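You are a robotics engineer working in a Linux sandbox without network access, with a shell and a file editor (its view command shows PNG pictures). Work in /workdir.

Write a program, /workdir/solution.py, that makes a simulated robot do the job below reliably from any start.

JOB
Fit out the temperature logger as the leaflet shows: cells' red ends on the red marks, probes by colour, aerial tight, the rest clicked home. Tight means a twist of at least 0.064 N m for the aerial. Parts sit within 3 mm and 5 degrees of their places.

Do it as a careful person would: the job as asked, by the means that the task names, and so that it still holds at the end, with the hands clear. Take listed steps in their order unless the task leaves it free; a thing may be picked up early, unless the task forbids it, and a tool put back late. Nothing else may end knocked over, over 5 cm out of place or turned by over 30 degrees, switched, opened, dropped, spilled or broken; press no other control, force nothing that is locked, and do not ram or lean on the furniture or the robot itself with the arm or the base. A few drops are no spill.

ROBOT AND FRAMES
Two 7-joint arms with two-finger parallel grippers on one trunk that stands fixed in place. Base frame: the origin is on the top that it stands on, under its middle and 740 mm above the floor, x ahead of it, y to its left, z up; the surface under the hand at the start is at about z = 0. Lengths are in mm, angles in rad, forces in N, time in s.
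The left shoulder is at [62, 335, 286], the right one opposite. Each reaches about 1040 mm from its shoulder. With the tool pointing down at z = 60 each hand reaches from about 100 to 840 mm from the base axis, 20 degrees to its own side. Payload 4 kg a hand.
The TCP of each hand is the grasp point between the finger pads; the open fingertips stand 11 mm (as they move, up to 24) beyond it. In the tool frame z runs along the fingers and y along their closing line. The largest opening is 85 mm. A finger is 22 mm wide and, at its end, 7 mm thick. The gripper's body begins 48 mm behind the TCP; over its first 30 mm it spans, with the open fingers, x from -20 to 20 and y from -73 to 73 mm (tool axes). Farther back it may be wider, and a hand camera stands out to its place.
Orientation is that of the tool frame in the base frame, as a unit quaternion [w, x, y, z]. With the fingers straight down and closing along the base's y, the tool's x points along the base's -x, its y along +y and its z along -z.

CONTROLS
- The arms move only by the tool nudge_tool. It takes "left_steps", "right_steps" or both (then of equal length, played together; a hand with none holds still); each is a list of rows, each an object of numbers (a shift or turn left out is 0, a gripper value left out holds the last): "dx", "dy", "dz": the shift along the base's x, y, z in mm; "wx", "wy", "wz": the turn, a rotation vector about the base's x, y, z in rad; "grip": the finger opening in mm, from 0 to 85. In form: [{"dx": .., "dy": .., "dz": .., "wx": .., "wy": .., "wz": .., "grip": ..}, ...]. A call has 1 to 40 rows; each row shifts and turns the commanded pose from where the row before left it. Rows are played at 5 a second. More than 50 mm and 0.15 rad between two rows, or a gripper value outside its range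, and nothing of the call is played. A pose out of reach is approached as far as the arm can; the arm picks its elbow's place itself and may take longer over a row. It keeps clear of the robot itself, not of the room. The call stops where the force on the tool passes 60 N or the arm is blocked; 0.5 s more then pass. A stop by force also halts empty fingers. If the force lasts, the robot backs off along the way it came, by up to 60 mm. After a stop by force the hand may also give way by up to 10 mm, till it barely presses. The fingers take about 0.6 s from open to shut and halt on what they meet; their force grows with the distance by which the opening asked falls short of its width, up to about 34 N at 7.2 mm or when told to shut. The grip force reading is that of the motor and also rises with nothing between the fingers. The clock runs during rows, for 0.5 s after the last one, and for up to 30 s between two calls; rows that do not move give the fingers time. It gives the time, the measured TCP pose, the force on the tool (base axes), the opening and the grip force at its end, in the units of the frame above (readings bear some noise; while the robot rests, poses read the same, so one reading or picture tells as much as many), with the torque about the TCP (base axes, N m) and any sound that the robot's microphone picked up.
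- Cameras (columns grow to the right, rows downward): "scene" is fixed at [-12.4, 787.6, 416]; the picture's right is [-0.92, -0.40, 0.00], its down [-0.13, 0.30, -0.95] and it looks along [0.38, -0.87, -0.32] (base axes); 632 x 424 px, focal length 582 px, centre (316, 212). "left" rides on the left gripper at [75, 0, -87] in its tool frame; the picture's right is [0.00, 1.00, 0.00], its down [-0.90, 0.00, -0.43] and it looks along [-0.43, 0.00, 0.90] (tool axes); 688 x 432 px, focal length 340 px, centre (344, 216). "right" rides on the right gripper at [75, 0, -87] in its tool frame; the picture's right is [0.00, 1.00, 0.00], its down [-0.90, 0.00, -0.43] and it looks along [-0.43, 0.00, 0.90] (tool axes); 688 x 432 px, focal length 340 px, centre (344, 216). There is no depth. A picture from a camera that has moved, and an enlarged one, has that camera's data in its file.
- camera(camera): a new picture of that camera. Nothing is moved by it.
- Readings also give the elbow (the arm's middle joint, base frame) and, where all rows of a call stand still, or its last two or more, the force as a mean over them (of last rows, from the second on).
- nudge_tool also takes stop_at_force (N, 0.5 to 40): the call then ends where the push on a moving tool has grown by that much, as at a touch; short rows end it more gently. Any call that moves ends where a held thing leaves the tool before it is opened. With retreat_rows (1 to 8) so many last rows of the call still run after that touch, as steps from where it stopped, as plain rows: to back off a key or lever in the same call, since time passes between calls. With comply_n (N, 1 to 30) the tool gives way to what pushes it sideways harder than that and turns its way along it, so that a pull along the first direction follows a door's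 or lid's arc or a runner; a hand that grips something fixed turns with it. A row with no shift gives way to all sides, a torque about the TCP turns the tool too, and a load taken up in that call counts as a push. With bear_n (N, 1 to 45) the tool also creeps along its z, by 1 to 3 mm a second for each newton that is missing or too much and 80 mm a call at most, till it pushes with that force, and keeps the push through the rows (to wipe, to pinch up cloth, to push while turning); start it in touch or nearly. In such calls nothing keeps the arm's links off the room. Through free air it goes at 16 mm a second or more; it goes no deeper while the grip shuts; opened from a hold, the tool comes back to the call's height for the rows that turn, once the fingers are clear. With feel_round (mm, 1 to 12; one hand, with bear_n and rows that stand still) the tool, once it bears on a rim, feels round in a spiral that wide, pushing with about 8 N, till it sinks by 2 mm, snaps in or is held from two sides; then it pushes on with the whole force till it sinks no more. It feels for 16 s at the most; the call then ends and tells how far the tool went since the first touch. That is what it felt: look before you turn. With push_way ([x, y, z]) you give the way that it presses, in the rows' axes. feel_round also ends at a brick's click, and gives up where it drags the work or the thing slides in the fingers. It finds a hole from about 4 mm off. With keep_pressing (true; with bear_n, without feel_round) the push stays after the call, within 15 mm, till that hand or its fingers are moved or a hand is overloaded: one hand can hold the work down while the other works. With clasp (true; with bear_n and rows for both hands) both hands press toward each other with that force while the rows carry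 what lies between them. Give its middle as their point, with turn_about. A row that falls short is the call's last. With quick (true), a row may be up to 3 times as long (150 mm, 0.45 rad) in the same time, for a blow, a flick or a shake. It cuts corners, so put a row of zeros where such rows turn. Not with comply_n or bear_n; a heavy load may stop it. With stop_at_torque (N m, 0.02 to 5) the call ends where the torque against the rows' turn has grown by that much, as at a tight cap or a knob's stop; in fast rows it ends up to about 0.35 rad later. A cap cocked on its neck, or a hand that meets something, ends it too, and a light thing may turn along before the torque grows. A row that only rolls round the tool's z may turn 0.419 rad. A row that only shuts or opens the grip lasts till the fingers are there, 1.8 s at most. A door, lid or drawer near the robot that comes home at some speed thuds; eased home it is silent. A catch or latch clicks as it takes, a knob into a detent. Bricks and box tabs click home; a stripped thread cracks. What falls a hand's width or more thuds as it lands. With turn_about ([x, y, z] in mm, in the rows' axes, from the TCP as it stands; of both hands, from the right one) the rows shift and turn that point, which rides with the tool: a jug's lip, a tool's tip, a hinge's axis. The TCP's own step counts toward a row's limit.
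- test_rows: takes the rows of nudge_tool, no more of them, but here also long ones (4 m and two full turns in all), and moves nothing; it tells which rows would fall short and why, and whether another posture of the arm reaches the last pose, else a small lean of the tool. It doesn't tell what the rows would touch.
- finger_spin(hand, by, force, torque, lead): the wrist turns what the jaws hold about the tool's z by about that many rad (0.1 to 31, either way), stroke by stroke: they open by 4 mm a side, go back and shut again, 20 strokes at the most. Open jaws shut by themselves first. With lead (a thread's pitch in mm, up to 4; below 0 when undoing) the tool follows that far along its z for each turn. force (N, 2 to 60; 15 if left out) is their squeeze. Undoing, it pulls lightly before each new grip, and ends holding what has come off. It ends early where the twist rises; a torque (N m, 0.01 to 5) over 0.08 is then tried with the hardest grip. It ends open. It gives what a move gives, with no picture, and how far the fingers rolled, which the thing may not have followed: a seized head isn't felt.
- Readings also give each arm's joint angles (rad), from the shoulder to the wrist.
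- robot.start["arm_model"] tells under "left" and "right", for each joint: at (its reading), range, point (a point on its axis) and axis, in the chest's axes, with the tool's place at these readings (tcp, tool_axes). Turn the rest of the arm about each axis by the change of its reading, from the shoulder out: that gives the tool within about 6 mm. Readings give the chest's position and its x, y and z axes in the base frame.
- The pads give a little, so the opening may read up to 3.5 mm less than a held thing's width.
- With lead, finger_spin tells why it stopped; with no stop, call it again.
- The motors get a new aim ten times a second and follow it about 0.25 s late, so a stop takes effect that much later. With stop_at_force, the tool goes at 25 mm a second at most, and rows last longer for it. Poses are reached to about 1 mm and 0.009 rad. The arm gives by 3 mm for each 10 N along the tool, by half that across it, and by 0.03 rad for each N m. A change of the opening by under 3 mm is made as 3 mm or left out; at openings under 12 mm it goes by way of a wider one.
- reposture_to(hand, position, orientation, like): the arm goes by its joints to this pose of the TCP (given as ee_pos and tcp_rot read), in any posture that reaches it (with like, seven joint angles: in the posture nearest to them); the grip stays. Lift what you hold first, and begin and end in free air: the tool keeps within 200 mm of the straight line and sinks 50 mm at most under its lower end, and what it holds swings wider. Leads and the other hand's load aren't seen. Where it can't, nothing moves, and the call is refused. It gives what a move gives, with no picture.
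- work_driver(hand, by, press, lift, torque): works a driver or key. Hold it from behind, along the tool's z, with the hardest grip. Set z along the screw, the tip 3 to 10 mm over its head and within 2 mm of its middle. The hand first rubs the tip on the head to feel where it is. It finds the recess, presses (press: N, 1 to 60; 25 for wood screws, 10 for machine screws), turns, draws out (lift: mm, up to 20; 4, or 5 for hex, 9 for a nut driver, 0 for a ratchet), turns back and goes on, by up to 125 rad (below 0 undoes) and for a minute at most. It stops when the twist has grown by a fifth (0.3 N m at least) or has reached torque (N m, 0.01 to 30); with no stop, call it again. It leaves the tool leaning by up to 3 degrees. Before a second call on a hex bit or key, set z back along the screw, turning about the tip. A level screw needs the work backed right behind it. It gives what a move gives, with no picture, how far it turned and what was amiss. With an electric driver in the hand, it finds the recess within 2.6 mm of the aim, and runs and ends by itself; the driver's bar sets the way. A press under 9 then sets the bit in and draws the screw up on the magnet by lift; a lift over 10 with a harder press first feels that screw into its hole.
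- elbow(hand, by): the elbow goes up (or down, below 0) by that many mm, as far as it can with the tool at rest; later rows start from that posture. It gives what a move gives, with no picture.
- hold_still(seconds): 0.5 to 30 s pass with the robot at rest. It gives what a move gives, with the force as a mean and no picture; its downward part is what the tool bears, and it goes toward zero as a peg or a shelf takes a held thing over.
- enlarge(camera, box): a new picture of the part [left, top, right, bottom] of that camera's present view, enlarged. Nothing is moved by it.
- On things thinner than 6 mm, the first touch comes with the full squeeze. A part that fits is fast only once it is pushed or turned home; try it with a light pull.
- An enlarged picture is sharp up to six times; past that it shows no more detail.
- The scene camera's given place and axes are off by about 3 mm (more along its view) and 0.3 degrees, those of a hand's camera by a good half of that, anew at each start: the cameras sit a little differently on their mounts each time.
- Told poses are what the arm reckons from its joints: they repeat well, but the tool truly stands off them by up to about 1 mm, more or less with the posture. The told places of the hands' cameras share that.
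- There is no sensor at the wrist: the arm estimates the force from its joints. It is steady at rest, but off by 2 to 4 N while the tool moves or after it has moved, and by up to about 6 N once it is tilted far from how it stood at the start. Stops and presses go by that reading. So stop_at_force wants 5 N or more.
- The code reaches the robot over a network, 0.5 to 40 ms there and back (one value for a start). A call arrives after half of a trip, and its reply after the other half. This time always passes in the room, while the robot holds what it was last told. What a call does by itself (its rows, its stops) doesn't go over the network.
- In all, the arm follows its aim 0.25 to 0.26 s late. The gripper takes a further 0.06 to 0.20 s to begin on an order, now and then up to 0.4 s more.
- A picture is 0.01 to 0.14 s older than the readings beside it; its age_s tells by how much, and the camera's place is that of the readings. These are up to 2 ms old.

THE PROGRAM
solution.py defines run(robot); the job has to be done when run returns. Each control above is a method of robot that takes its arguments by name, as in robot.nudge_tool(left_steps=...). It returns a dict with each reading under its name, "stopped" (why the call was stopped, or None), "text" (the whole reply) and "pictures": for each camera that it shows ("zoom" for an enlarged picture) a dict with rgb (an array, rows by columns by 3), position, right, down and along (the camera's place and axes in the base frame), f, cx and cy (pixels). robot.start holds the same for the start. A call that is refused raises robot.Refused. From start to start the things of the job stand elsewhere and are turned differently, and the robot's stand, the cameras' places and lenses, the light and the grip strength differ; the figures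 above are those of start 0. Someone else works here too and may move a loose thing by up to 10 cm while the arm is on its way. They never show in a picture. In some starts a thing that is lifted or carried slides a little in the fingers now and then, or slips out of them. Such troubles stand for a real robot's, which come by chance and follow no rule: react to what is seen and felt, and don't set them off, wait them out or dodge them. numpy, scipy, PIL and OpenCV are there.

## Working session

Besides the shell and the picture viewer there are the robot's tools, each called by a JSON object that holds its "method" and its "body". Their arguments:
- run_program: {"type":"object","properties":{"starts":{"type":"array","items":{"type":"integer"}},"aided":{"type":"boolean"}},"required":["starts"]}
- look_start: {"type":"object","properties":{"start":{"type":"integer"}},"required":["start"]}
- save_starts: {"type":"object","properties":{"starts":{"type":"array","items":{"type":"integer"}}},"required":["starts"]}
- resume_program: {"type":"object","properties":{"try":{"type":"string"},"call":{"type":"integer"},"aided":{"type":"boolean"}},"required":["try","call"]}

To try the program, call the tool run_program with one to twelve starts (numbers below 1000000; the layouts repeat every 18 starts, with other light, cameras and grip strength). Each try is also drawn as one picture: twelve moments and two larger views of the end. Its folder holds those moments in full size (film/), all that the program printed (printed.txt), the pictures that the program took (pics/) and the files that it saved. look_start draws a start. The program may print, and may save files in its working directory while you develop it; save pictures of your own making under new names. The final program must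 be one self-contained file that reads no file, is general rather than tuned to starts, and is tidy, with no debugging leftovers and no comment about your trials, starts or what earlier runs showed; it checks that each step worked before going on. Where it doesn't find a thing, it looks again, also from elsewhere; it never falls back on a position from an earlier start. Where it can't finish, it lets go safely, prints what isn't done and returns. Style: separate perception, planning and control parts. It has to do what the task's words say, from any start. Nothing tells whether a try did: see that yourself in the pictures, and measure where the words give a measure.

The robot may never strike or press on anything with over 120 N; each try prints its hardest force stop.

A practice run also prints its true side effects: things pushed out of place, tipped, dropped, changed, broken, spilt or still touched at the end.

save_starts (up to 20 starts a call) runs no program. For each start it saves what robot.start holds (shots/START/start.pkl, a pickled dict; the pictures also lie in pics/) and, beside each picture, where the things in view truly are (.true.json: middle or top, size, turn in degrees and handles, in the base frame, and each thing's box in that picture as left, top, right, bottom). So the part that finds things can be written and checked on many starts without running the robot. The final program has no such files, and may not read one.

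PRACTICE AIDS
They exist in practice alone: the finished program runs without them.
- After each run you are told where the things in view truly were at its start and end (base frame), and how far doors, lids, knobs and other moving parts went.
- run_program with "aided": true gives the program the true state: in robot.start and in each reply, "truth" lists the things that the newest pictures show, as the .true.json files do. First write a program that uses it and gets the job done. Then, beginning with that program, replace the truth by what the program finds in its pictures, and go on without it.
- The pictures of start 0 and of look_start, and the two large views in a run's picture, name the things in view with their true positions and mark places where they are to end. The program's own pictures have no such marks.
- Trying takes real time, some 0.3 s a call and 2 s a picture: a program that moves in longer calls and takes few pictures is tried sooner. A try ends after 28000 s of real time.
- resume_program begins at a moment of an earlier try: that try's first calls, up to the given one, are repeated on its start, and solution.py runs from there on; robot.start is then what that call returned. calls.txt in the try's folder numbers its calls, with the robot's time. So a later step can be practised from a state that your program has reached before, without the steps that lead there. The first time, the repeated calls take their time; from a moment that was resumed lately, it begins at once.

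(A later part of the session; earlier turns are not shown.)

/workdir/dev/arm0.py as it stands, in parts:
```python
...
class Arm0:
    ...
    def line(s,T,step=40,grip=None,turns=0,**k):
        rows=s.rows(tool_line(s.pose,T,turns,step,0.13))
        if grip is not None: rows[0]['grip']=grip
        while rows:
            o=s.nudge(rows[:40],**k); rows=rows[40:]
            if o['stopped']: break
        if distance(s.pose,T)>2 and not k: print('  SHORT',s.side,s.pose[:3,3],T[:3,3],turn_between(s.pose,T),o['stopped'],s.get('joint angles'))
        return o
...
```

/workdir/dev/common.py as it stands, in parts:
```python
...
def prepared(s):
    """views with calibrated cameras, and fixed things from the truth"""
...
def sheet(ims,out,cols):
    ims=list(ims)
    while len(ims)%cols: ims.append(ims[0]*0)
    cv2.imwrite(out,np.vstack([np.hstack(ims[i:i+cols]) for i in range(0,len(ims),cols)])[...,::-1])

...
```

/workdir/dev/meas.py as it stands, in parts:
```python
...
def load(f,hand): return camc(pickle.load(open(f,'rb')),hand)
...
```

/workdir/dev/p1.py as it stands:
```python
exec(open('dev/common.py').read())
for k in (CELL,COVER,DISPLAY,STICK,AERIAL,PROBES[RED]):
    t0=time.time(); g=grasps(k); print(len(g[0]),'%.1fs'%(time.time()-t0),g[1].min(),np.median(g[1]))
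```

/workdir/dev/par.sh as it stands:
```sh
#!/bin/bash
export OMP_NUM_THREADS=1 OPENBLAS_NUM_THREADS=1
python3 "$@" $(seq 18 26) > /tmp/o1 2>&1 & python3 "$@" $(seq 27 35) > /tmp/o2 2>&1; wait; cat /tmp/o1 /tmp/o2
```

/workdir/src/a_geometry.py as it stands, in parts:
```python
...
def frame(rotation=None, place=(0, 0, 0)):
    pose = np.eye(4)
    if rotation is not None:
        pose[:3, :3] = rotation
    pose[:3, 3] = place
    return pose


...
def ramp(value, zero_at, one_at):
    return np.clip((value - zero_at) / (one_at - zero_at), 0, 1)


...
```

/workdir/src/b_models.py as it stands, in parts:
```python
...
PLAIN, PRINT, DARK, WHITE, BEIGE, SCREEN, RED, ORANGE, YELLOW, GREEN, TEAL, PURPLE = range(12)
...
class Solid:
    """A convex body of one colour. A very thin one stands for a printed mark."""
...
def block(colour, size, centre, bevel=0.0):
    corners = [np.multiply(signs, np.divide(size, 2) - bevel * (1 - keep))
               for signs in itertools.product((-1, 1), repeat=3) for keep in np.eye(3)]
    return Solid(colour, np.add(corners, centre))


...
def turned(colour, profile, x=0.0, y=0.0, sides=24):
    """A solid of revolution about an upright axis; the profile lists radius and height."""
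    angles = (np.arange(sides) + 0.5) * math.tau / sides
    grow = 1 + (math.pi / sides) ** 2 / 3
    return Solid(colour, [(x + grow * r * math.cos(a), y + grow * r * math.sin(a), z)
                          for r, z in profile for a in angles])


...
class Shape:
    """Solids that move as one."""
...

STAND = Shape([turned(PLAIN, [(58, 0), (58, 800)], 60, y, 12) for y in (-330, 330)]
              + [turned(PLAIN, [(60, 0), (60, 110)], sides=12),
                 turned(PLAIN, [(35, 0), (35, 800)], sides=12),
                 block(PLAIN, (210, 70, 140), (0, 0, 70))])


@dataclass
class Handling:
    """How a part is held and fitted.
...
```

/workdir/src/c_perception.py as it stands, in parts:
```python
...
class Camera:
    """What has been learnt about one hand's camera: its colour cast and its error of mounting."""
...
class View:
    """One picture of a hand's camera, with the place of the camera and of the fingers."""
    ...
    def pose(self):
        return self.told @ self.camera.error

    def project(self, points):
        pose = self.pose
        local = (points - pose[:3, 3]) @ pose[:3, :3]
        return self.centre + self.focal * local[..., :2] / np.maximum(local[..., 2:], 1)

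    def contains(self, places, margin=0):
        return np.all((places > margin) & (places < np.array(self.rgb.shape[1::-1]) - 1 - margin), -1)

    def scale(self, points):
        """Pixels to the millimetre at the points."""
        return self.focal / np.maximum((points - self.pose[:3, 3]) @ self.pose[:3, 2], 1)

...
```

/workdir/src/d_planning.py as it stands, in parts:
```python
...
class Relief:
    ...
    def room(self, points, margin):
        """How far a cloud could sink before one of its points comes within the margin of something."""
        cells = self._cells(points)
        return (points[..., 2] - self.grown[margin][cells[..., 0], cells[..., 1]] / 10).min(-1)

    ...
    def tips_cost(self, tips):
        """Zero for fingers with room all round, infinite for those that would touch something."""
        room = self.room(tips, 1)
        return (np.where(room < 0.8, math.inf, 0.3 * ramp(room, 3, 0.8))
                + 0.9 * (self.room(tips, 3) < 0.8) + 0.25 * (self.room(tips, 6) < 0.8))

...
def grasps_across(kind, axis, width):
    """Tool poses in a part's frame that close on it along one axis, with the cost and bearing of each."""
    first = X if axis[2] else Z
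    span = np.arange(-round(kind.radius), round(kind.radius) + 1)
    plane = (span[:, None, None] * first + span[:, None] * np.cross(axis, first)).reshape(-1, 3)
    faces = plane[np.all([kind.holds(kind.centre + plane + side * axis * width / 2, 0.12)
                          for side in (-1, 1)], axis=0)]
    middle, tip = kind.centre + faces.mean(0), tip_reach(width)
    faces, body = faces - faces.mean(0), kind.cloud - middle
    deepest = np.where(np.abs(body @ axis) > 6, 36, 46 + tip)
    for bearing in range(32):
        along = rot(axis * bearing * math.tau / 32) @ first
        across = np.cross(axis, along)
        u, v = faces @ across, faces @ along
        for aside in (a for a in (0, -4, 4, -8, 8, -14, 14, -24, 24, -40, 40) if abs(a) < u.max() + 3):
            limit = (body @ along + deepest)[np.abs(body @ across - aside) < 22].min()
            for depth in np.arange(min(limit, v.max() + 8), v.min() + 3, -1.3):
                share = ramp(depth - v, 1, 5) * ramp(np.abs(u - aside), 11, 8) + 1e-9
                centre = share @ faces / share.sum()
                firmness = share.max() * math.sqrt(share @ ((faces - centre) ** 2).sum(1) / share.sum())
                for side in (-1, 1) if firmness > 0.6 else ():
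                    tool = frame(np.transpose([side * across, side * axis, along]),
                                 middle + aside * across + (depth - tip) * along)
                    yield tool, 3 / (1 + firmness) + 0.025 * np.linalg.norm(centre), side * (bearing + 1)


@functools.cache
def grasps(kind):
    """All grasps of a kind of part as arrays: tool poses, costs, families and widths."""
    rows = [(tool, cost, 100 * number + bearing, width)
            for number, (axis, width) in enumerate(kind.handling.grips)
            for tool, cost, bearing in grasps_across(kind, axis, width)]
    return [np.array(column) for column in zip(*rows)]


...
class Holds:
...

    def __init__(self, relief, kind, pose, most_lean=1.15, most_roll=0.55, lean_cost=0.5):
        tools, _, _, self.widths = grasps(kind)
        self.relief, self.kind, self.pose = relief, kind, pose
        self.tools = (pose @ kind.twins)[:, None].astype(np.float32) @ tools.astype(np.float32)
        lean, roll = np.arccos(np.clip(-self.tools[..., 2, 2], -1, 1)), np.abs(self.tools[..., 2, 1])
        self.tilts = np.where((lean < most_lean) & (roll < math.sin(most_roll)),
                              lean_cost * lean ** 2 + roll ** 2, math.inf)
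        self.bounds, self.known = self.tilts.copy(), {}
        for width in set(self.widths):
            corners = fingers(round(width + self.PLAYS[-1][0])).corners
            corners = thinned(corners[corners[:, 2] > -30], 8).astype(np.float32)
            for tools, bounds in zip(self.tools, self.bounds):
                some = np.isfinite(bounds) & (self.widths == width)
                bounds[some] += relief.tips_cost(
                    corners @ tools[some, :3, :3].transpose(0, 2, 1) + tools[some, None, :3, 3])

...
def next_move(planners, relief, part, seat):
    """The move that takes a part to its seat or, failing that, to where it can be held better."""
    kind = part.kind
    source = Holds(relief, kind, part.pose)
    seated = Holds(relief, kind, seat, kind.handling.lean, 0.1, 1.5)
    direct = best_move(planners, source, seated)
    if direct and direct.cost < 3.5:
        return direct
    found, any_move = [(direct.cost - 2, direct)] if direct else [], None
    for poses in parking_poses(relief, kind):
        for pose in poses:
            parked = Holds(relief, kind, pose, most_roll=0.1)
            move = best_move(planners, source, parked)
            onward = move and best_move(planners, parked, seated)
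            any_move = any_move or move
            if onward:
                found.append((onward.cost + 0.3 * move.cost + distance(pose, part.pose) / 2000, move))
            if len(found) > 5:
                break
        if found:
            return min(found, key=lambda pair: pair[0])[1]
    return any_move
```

```bash
cd /workdir && python - <<'EOF'
p='/workdir/src/d_planning.py'; s=open(p).read()
s=s.replace("+ 0.9 * (self.room(tips, 3) < 0.8) + 0.25 * (self.room(tips, 6) < 0.8))","+ 0.9 * (self.room(tips, 3) < 0.8) + 0.15 * (self.room(tips, 6) < 0.8))")
s=s.replace("lean_cost * lean ** 2 + roll ** 2","lean_cost * lean * (lean + 0.5) + roll ** 2")
s=s.replace("most_roll=0.55, lean_cost=0.5","most_roll=0.55, lean_cost=0.4")
s=s.replace("kind.handling.lean, 0.1, 1.5)","kind.handling.lean, 0.1, 1.2)")
s=s.replace("direct.cost < 3.5","direct.cost < 4.2")
a=s.index("            limit = (body @ along"); b=s.index("@functools.cache\ndef grasps(kind)")
s=s[:a]+'''            limit = (body @ along + deepest)[np.abs(body @ across - aside) < 22].min()
            depths = np.arange(min(limit, v.max() + 8), v.min() + 3, -1.4)[:, None]
            shares = ramp(depths - v, 1, 6.5) * ramp(np.abs(u - aside), 11, 8) + 1e-9
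            weights = shares / shares.sum(1, keepdims=True)
            centres = weights @ faces
            spreads = np.sqrt(np.abs(weights @ (faces ** 2).sum(1) - (centres ** 2).sum(1)))
            firmness = shares.max(1) * spreads
            costs = (3 / (1 + firmness) + 0.03 * np.linalg.norm(centres, axis=1)
                     + 0.06 * np.abs(centres @ across - aside))
            for depth, cost in zip(depths[firmness > 0.45, 0], costs[firmness > 0.45]):
                for side in (-1, 1) if cost < 2.3 else ():
                    yield (frame(np.transpose([side * across, side * axis, along]),
                                 middle + aside * across + (depth - tip) * along), cost, side * (bearing + 1))


'''+s[b:]
s=s.replace("rows = [(tool, cost, 100 * number + bearing, width)","rows = [(tool, cost + 0.25 * number, 100 * number + bearing, width)")
open(p,'w').write(s)
EOF
python dev/p1.py; time dev/par.sh dev/p2.py
```

```text
7612 0.1s 0.3886592071196288 1.2022411658188572
18140 1.0s 0.26762219030710566 1.6670542637727355
17970 0.3s 0.29125126152373293 1.1186189476213826
20308 0.3s 0.3014925967595581 1.1070765194799193
2838 0.1s 0.45887351845972435 1.059915052398073
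4320 0.1s 0.351110710787077 0.9709075225250677
18
   memory stick right PARK [ 340. -448.    6.] w 45 cost 1.67 pick 0.01 put 0.00 lean 0 0 tip [-4.   3.  11.5] gaps 57 57 3.8s
   memory stick right seat w 19 cost 3.23 pick 0.58 put 0.77 lean 56 33 tip [ 0.  -5.4 10.7] gaps 31 31 0.2s
   aerial right seat w 17 cost 2.24 pick 0.00 put 0.00 lean 0 0 tip [ 0.   0.  14.9] gaps 29 29 0.3s
19
   display right seat w 54 cost 3.72 pick 0.87 put 1.12 lean 4 33 tip [ 0.   5.6 14. ] gaps 61 66 0.2s
   memory stick right PARK [ 380. -308.    6.] w 19 cost 1.38 pick 0.09 put 0.14 lean 13 22 tip [ 0.  -1.2 20.8] gaps 31 31 3.8s
   memory stick right seat w 19 cost 3.50 pick 0.46 put 1.21 lean 45 45 tip [ 0.  -3.3 14.6] gaps 31 31 0.2s
   aerial right PARK [ 380. -320.    0.] w 17 cost 1.33 pick 0.15 put 0.15 lean 22 22 tip [ 0.6 -1.1  6.6] gaps 29 29 2.3s
   aerial right seat w 17 cost 2.85 pick 0.00 put 0.00 lean 0 0 tip [ 0.   0.  14.9] gaps 29 29 0.3s
   red probe right seat w 15.8 cost 2.16 pick 0.05 put 0.71 lean 11 11 tip [-0.1 -0.4 11.6] gaps 27.8 27.8 2.5s
20
  (bad pose display module )
   first cell left seat w 26 cost 1.57 pick 0.14 put 0.57 lean 22 22 tip [ 4.9 -0.   1.5] gaps 38 38 1.0s
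   second cell right seat w 26 cost 1.99 pick 0.00 put 0.15 lean 0 0 tip [ 8.6  0.  -0.5] gaps 38 38 0.8s
   cover left seat w 42 cost 1.89 pick 0.06 put 0.31 lean 8 11 tip [-1.6 -0.   7.7] gaps 54 54 0.5s
   display right PARK [ 459. -139.    8.] w 54 cost 1.38 pick 0.14 put 0.32 lean 22 38 tip [ 0.  -0.7  4. ] gaps 66 66 0.8s
   memory stick right PARK [ 452. -132.    6.] w 45 cost 2.01 pick 0.15 put 0.08 lean 0 11 tip [ 0.3  1.3 11.5] gaps 57 57 1.1s
   memory stick right seat w 19 cost 2.96 pick 0.58 put 0.77 lean 56 33 tip [ 0.  -5.4 10.7] gaps 31 31 0.1s
   aerial left seat w 17 cost 2.83 pick 0.00 put 0.00 lean 0 0 tip [ 0.   0.  14.9] gaps 29 29 0.2s
21
   display left PARK [401. 439.   8.] w 54 cost 1.63 pick 0.26 put 0.19 lean 33 27 tip [-0.   6.8  3.4] gaps 66 66 0.9s
   memory stick left PARK [400. 428.   6.] w 19 cost 1.33 pick 0.10 put 0.03 lean 16 0 tip [ 0.   3.2 13. ] gaps 31 31 7.0s
   memory stick left PARK [392. 448.  10.] w 45 cost 4.64 pick 0.86 put 0.40 lean 56 33 tip [-2.3 -3.3 11.5] gaps 57 57 8.5s
   memory stick left seat w 12 cost 4.29 pick 0.40 put 2.56 lean 44 45 tip [-0.4 -0.  17.4] gaps 24 19 3.5s
   aerial right seat w 17 cost 2.50 pick 0.00 put 0.00 lean 0 0 tip [-0.   0.  14.9] gaps 29 29 0.3s
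22
   display right PARK [198. 140.   8.] w 54 cost 1.57 pick 0.26 put 0.19 lean 33 27 tip [-0.  -6.8  3.4] gaps 66 66 1.4s
   memory stick right PARK [212. 140.   6.] w 45 cost 2.16 pick 0.20 put 0.00 lean 2 0 tip [ 0.   3.  11.5] gaps 57 57 2.0s
   memory stick right seat w 19 cost 3.19 pick 0.58 put 0.77 lean 56 33 tip [ 0.  -5.4 10.7] gaps 31 31 0.2s
   aerial right seat w 17 cost 2.23 pick 0.00 put 0.00 lean 0 0 tip [-0.  -0.  14.9] gaps 29 29 0.2s
23
   memory stick left PARK [460. 448.   6.] w 19 cost 2.44 pick 0.39 put 0.16 lean 21 22 tip [-0.   0.5  8.1] gaps 31 31 4.0s
   memory stick left seat w 19 cost 3.33 pick 0.58 put 0.77 lean 56 33 tip [ 0.  -5.4 10.7] gaps 31 31 0.2s
   aerial left seat w 17 cost 3.02 pick 0.00 put 0.00 lean 0 0 tip [-0.   0.  14.9] gaps 29 29 0.3s
24
   display left seat w 54 cost 1.66 pick 0.03 put 0.43 lean 6 22 tip [0.  8.8 7.6] gaps 66 66 0.1s
   memory stick right PARK [ 240. -352.    6.] w 45 cost 2.65 pick 0.48 put 0.28 lean 16 22 tip [-8.8  0.4 11.5] gaps 57 57 2.0s
   memory stick right seat w 19 cost 3.58 pick 0.58 put 0.77 lean 56 33 tip [ 0.  -5.4 10.7] gaps 31 31 0.2s
   aerial right seat w 17 cost 2.30 pick 0.00 put 0.00 lean 0 0 tip [ 0.   0.  14.9] gaps 29 29 0.3s
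25
   memory stick right PARK [188.  80.   6.] w 19 cost 1.00 pick 0.11 put 0.00 lean 17 0 tip [-0.   1.8 17. ] gaps 31 31 2.6s
   memory stick right seat w 19 cost 3.68 pick 0.86 put 1.21 lean 45 44 tip [-0.  -3.3 14.6] gaps 31 31 0.2s
   aerial right seat w 17 cost 2.41 pick 0.00 put 0.00 lean 0 0 tip [-0.   0.  14.9] gaps 29 29 0.3s
26
   memory stick right seat w 19 cost 3.67 pick 0.59 put 1.21 lean 45 44 tip [ 0.   5.3 16.6] gaps 31 31 0.3s
   aerial right seat w 17 cost 2.32 pick 0.00 put 0.00 lean 0 0 tip [-0.  -0.  14.9] gaps 29 29 0.3s
27
   display left PARK [220. 418.   8.] w 54 cost 2.12 pick 0.00 put 0.70 lean 0 61 tip [ 0.  -7.8  8. ] gaps 66 66 2.1s
   memory stick left PARK [340. 428.   6.] w 45 cost 2.94 pick 0.17 put 0.00 lean 2 0 tip [-8.   3.  11.5] gaps 57 57 2.7s
   memory stick left seat w 19 cost 3.05 pick 0.46 put 1.21 lean 45 44 tip [ 0.  -3.3 14.6] gaps 31 31 0.2s
   aerial right seat w 17 cost 2.23 pick 0.00 put 0.00 lean 0 0 tip [-0.   0.  14.9] gaps 29 29 0.3s
28
   display left seat w 54 cost 2.33 pick 0.74 put 0.16 lean 40 11 tip [0.  7.9 6.7] gaps 66 66 0.2s
   memory stick left PARK [ 240. -328.    6.] w 45 cost 3.69 pick 0.15 put 0.00 lean 0 0 tip [ 8.  -3.  11.5] gaps 57 57 1.4s
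   memory stick right seat w 19 cost 3.27 pick 0.46 put 1.21 lean 45 45 tip [-0.  -3.3 14.6] gaps 31 31 0.2s
   aerial right seat w 17 cost 2.28 pick 0.00 put 0.00 lean 0 0 tip [ 0.   0.  14.9] gaps 29 29 0.2s
29
   display right seat w 54 cost 2.02 pick 0.03 put 0.79 lean 6 22 tip [0.  0.4 7.1] gaps 66 66 0.1s
   memory stick right PARK [200.  12.   6.] w 19 cost 0.69 pick 0.12 put 0.03 lean 19 0 tip [ 0.   3.2 17. ] gaps 31 31 1.2s
   memory stick left seat w 19 cost 3.21 pick 0.46 put 1.21 lean 45 44 tip [ 0.  -3.3 14.6] gaps 31 31 0.2s
   aerial right seat w 17 cost 2.67 pick 0.00 put 0.00 lean 0 0 tip [-0.   0.  14.9] gaps 29 29 0.3s
30
   memory stick left PARK [ 452. -172.    6.] w 19 cost 2.43 pick 0.32 put 0.00 lean 12 0 tip [-0.   0.4 17. ] gaps 31 31 5.6s
   memory stick right seat w 19 cost 2.87 pick 0.58 put 0.77 lean 56 33 tip [ 0.  -5.4 10.7] gaps 31 31 0.2s
   aerial right seat w 17 cost 2.26 pick 0.00 put 0.00 lean 0 0 tip [ 0.   0.  14.9] gaps 29 29 0.2s
31
   display left seat w 54 cost 1.72 pick 0.05 put 0.16 lean 11 11 tip [-0.   4.4  6.3] gaps 66 66 0.2s
   memory stick left PARK [ 452. -232.    6.] w 19 cost 3.50 pick 0.34 put 0.05 lean 11 11 tip [-0.  -2.   8.4] gaps 31 31 3.5s
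   memory stick right seat w 19 cost 2.78 pick 0.58 put 0.77 lean 56 33 tip [ 0.  -5.4 10.7] gaps 31 31 0.2s
   aerial left seat w 17 cost 3.12 pick 0.00 put 0.00 lean 0 0 tip [ 0.   0.  14.9] gaps 29 29 0.3s
   red probe right PARK [ 431. -380.    8.] w 15.8 cost 2.56 pick 0.43 put 0.48 lean 44 45 tip [-0.   1.3  9.6] gaps 27.8 27.8 5.1s
   red probe right PARK [ 431. -380.    8.] w 15.8 cost 0.51 pick 0.00 put 0.00 lean 0 0 tip [ 4.8 -0.  13.9] gaps 27.8 27.8 4.4s
   red probe right PARK [ 431. -380.    8.] w 15.8 cost 0.51 pick 0.00 put 0.00 lean 0 0 tip [ 4.8 -0.  13.9] gaps 27.8 27.8 3.8s
   red probe right PARK [ 431. -380.    8.] w 15.8 cost 0.51 pick 0.00 put 0.00 lean 0 0 tip [ 4.8 -0.  13.9] gaps 27.8 27.8 3.8s
32
   display left seat w 54 cost 2.09 pick 0.03 put 0.43 lean 6 22 tip [-0.   8.8  7.6] gaps 66 66 0.1s
   memory stick right PARK [ 448. -432.    6.] w 45 cost 4.70 pick 0.54 put 0.86 lean 36 56 tip [ 2.3 -3.3 11.5] gaps 57 57 2.7s
   memory stick right seat w 19 cost 2.79 pick 0.58 put 0.77 lean 56 33 tip [ 0.  -5.4 10.7] gaps 31 31 0.2s
   aerial right seat w 17 cost 3.05 pick 0.00 put 0.00 lean 0 0 tip [ 0.  -0.  14.9] gaps 29 29 0.3s
33
   display right seat w 54 cost 1.70 pick 0.03 put 0.79 lean 6 22 tip [0.  0.4 7.1] gaps 66 66 0.1s
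   memory stick left PARK [360. 128.   6.] w 45 cost 3.29 pick 0.41 put 0.18 lean 2 11 tip [ 3.7 -2.1 11.5] gaps 57 57 5.3s
   memory stick left seat w 19 cost 2.69 pick 0.58 put 0.77 lean 56 33 tip [ 0.  -5.4 10.7] gaps 31 31 0.2s
   aerial right seat w 17 cost 2.33 pick 0.00 put 0.00 lean 0 0 tip [ 0.   0.  14.9] gaps 29 29 0.3s
34
   aerial right seat w 17 cost 2.23 pick 0.00 put 0.00 lean 0 0 tip [ 0.   0.  14.9] gaps 29 29 0.2s
35
  (bad pose display module )
   display right PARK [ 360. -378.    8.] w 54 cost 1.18 pick 0.16 put 0.19 lean 24 27 tip [ -0.  -11.4   5.2] gaps 66 66 1.9s
   memory stick right PARK [ 368. -372.    6.] w 45 cost 1.79 pick 0.36 put 0.00 lean 12 0 tip [ 0.   3.  11.5] gaps 57 57 2.5s
   memory stick right seat w 19 cost 3.10 pick 0.67 put 0.77 lean 56 33 tip [-0.  -4.6  9.5] gaps 31 31 0.2s
   aerial right seat w 17 cost 2.77 pick 0.00 put 0.00 lean 0 0 tip [ 0.   0.  14.9] gaps 29 29 0.3s
real	1m50.218s
user	3m35.309s
sys	0m1.517s
```

```bash
cd /workdir && cat > /tmp/v.py <<'EOF'
import cv2,numpy as np,glob
ims=[cv2.imread(f'shots/{s}/pics/000_scene.png') for s in (13,1,12,14)]
ims=[cv2.resize(i,(632,424)) for i in ims]
im=np.vstack([np.hstack(ims[:2]),np.hstack(ims[2:])]); cv2.imwrite('view/a.png',(255*(im/255.)**0.7).astype(np.uint8))
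EOF
python /tmp/v.py; ls runs/012_start31/film
```

```text
00_0s.png
01_20s.png
02_28s.png
03_45s.png
04_65s.png
05_74s.png
06_90s.png
07_95s.png
08_112s.png
09_128s.png
10_135s.png
11_144s.png
```

View /workdir/view/a.png

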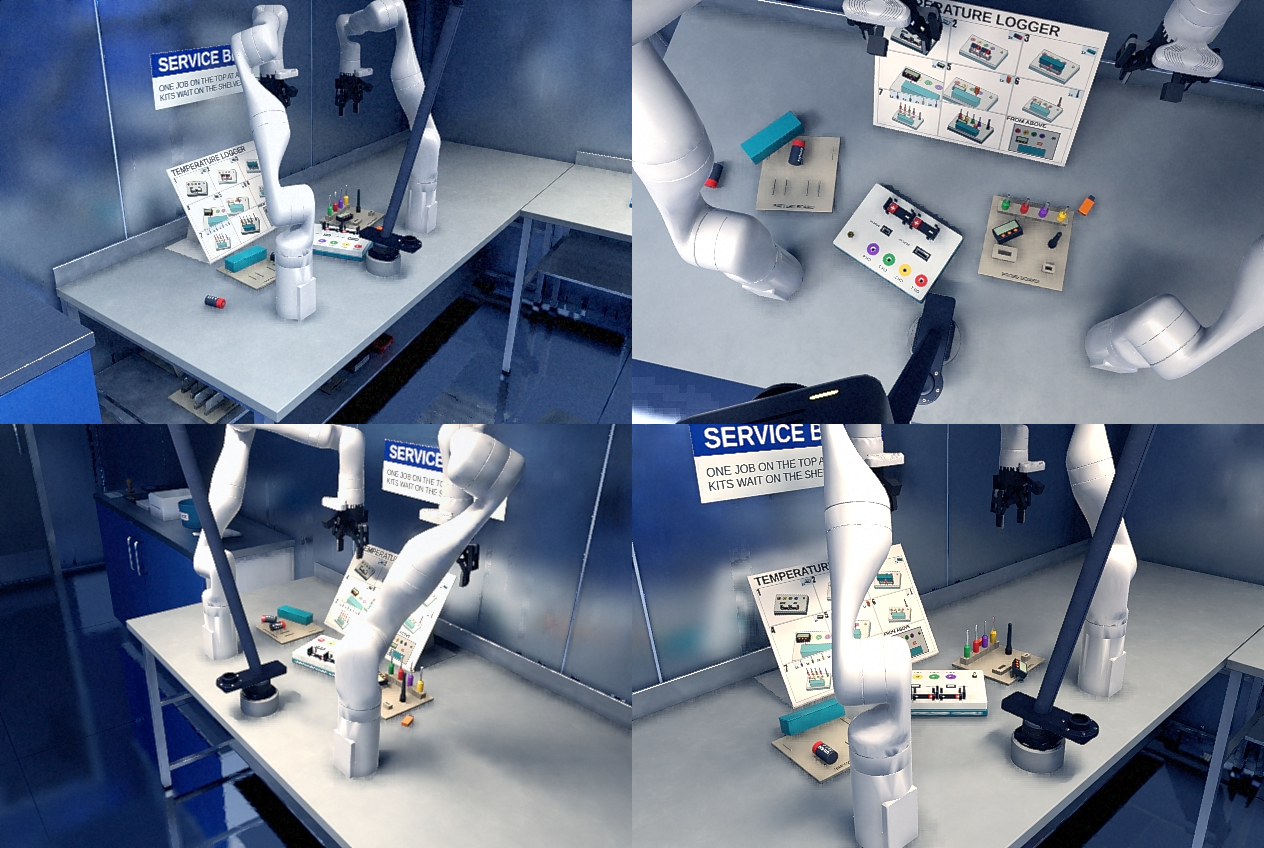

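View /workdir/view/s31.png

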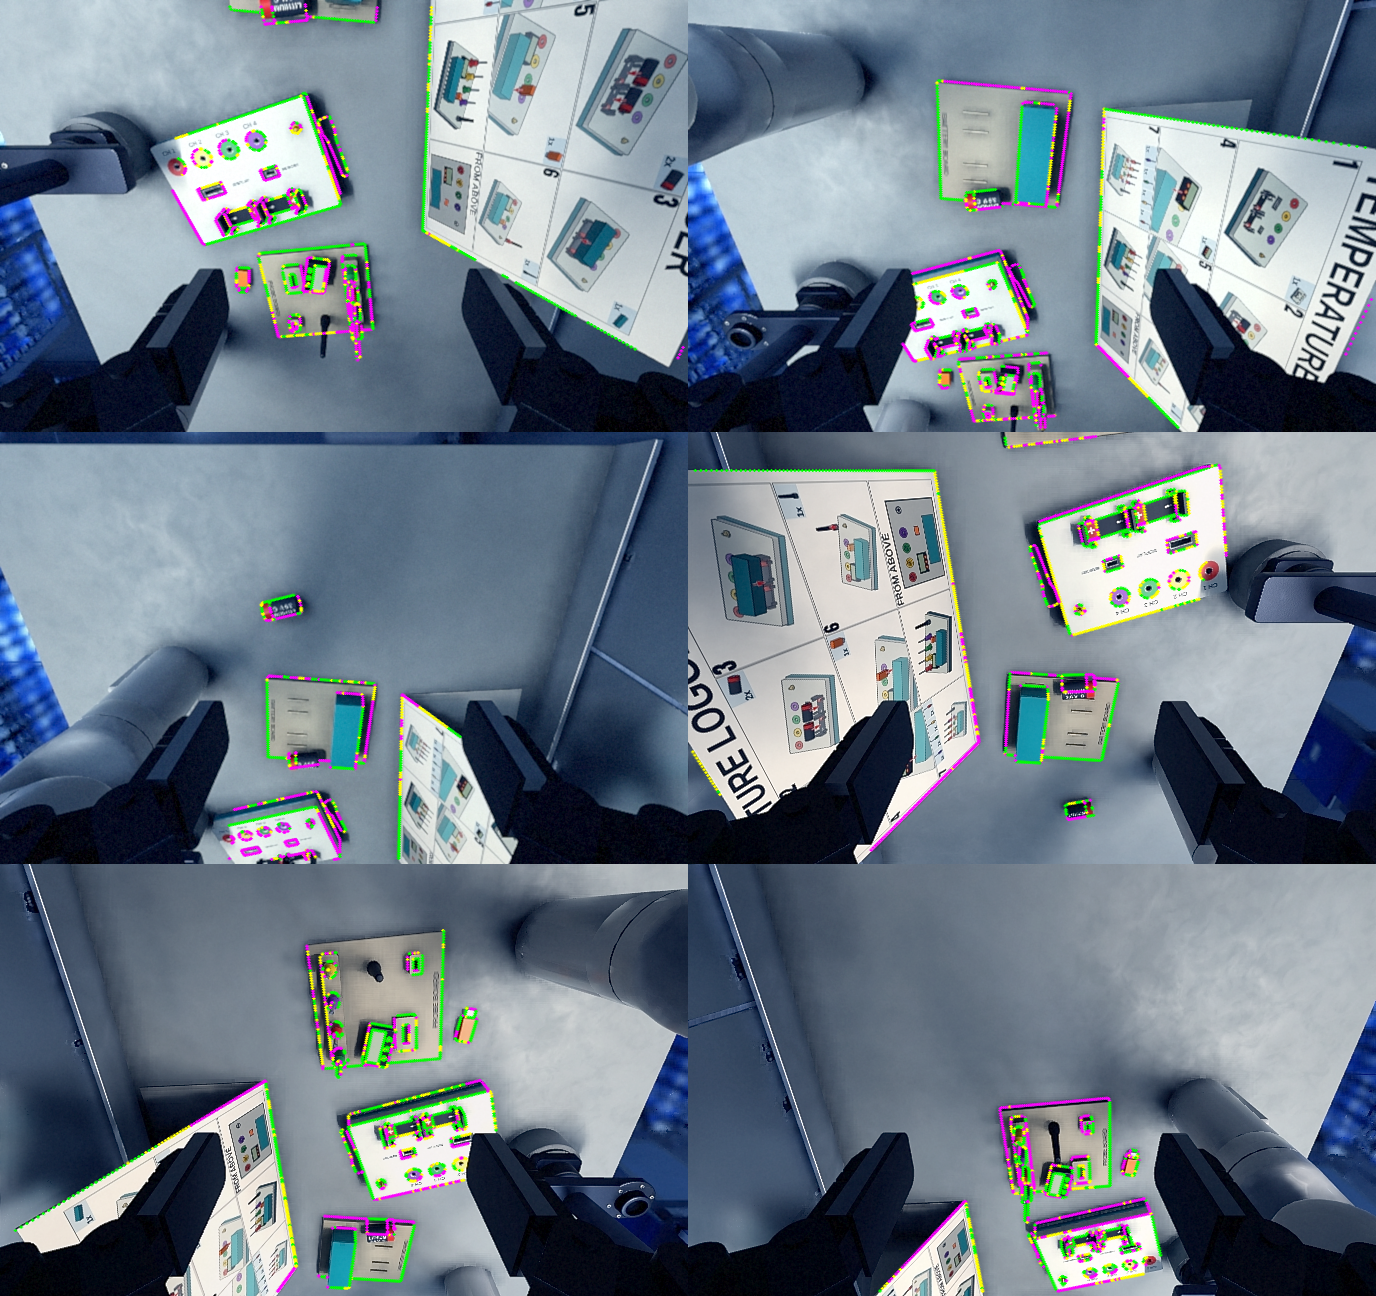

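```bash
cd /workdir && cat > dev/m5.py <<'EOF'
exec(open('dev/common.py').read())
s=int(sys.argv[1]); V,cams,T,fixed=prepared(s); cams['left'].error=np.eye(4) if s==31 else cams['left'].error
ims=[]
M=Shape([turned(PLAIN,[(56,0),(56,40)],0,0,16),turned(PLAIN,[(42,40),(42,100)],0,0,16),block(PLAIN,(160,56,20),(-22,0,110)),
  Solid(PLAIN,[(x+dx,y,z) for x in(-18,18) for y in(-18,18) for dx,z in((15,120),(-120,700))])])
if len(sys.argv)>2: M=STAND
for v in V:
    c=np.array([10,0,90.]); uv=v.project(c)
    if v.tag in('survey','case') and v.contains(uv,-30) and v.scale(c)<3:
        k=3; im=(255*(v.rgb/255.)**0.55).astype(np.uint8); im=cv2.resize(im,None,fx=k,fy=k,interpolation=cv2.INTER_CUBIC)
        for so in M.solids:
            for a,b in so.edges:
                if min(v.scale(a),v.scale(b))<20 and max(v.scale(a),v.scale(b))<20:
                    p,q=((v.project(x)+0.5)*k for x in(a,b)); cv2.line(im,tuple(p.astype(int)),tuple(q.astype(int)),(255,255,0),1,cv2.LINE_AA)
        r=150*v.scale(c)*k; K=450/(2*r); u=(uv+0.5)*k
        ims.append(cv2.warpAffine(im,np.array([[K,0,225-K*u[0]],[0,K,225-K*u[1]]]),(450,450),flags=cv2.INTER_AREA)); print(v.tag,v.hand,v.pose[:3,3])
sheet(ims[:9],'view/a.png',3)
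EOF
python dev/m5.py 31
```

```text
survey left [319.5 114.3 468.2]
survey left [319.3 354.2 467.9]
survey left [319.3 594.7 467.4]
survey right [ 320.46 -113.12  466.34]
survey right [ 321.74 -354.91  465.04]
survey right [ 320.94 -594.12  466.13]
case right [ 142.47 -140.5   300.53]
case right [291.58 -14.19 299.74]
```

View /workdir/view/a.png

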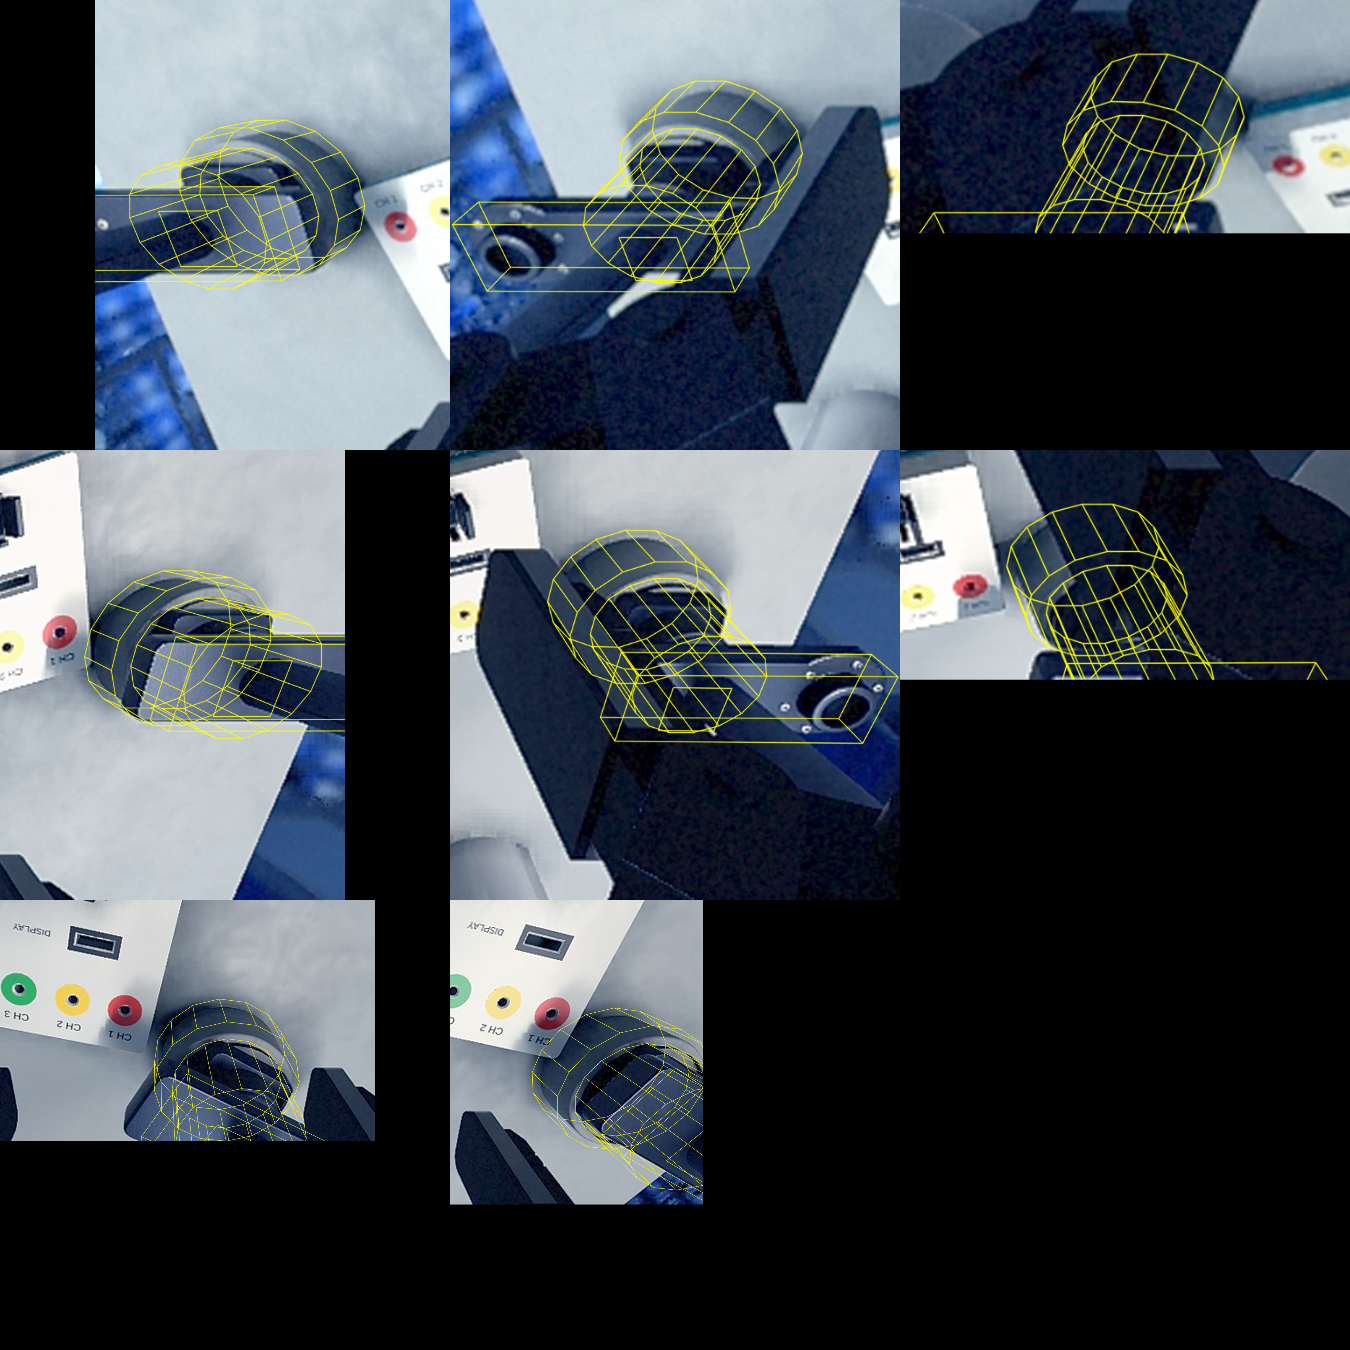

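```bash
cd /workdir && python - <<'EOF'
p='/workdir/src/b_models.py'; s=open(p).read()
a=s.index('STAND = Shape('); b=s.index('@dataclass\nclass Handling')
s=s[:a]+'''STAND = Shape([turned(PLAIN, [(58, 0), (58, 800)], 60, y, 12) for y in (-330, 330)]
              + [turned(PLAIN, [(54, 0), (54, 45), (45, 85)], sides=12),
                 block(PLAIN, (182, 62, 32), (-27, 0, 94)),
                 Solid(PLAIN, [(x + back, y, z) for x in (-20, 20) for y in (-20, 20)
                               for back, z in ((0, 100), (-110, 800))])])


'''+s[b:]
open(p,'w').write(s)
EOF
python dev/m5.py 19 x; cat >> dev/m5.py <<'EOF'
ims=[]
for s in (13,12,14):
    p=pickle.load(open(f'shots/{s}/start.pkl','rb'))['pictures']['scene']; v=View(p,Camera(),np.eye(4),85)
    c=np.array([10,0,200.]); uv=v.project(c); k=3; im=(255*(v.rgb/255.)**0.55).astype(np.uint8); im=cv2.resize(im,None,fx=k,fy=k,interpolation=cv2.INTER_CUBIC)
    for so in M.solids:
        for a,b in so.edges:
            p,q=((v.project(x)+0.5)*k for x in(a,b)); cv2.line(im,tuple(p.astype(int)),tuple(q.astype(int)),(255,255,0),1,cv2.LINE_AA)
    r=300*v.scale(c)*k; K=450/(2*r); u=(uv+0.5)*k
    ims.append(cv2.warpAffine(im,np.array([[K,0,225-K*u[0]],[0,K,225-K*u[1]]]),(450,450),flags=cv2.INTER_AREA))
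a=cv2.imread('view/a.png')[:900]; cv2.imwrite('view/a.png',np.vstack([a[:450],np.hstack(ims)[...,::-1]]))
EOF
python dev/m5.py 19 x >/dev/null
```

```text
survey left [318.1  116.56 466.18]
survey left [321.28 355.76 466.58]
survey left [319.8  595.76 466.68]
survey right [ 320.63 -115.14  467.18]
survey right [ 321.23 -354.34  467.99]
survey right [ 321.23 -594.34  467.09]
case left [107.26 191.16 300.28]
case left [185.66  -7.96 300.78]
case right [186.81  -7.27 301.09]
```

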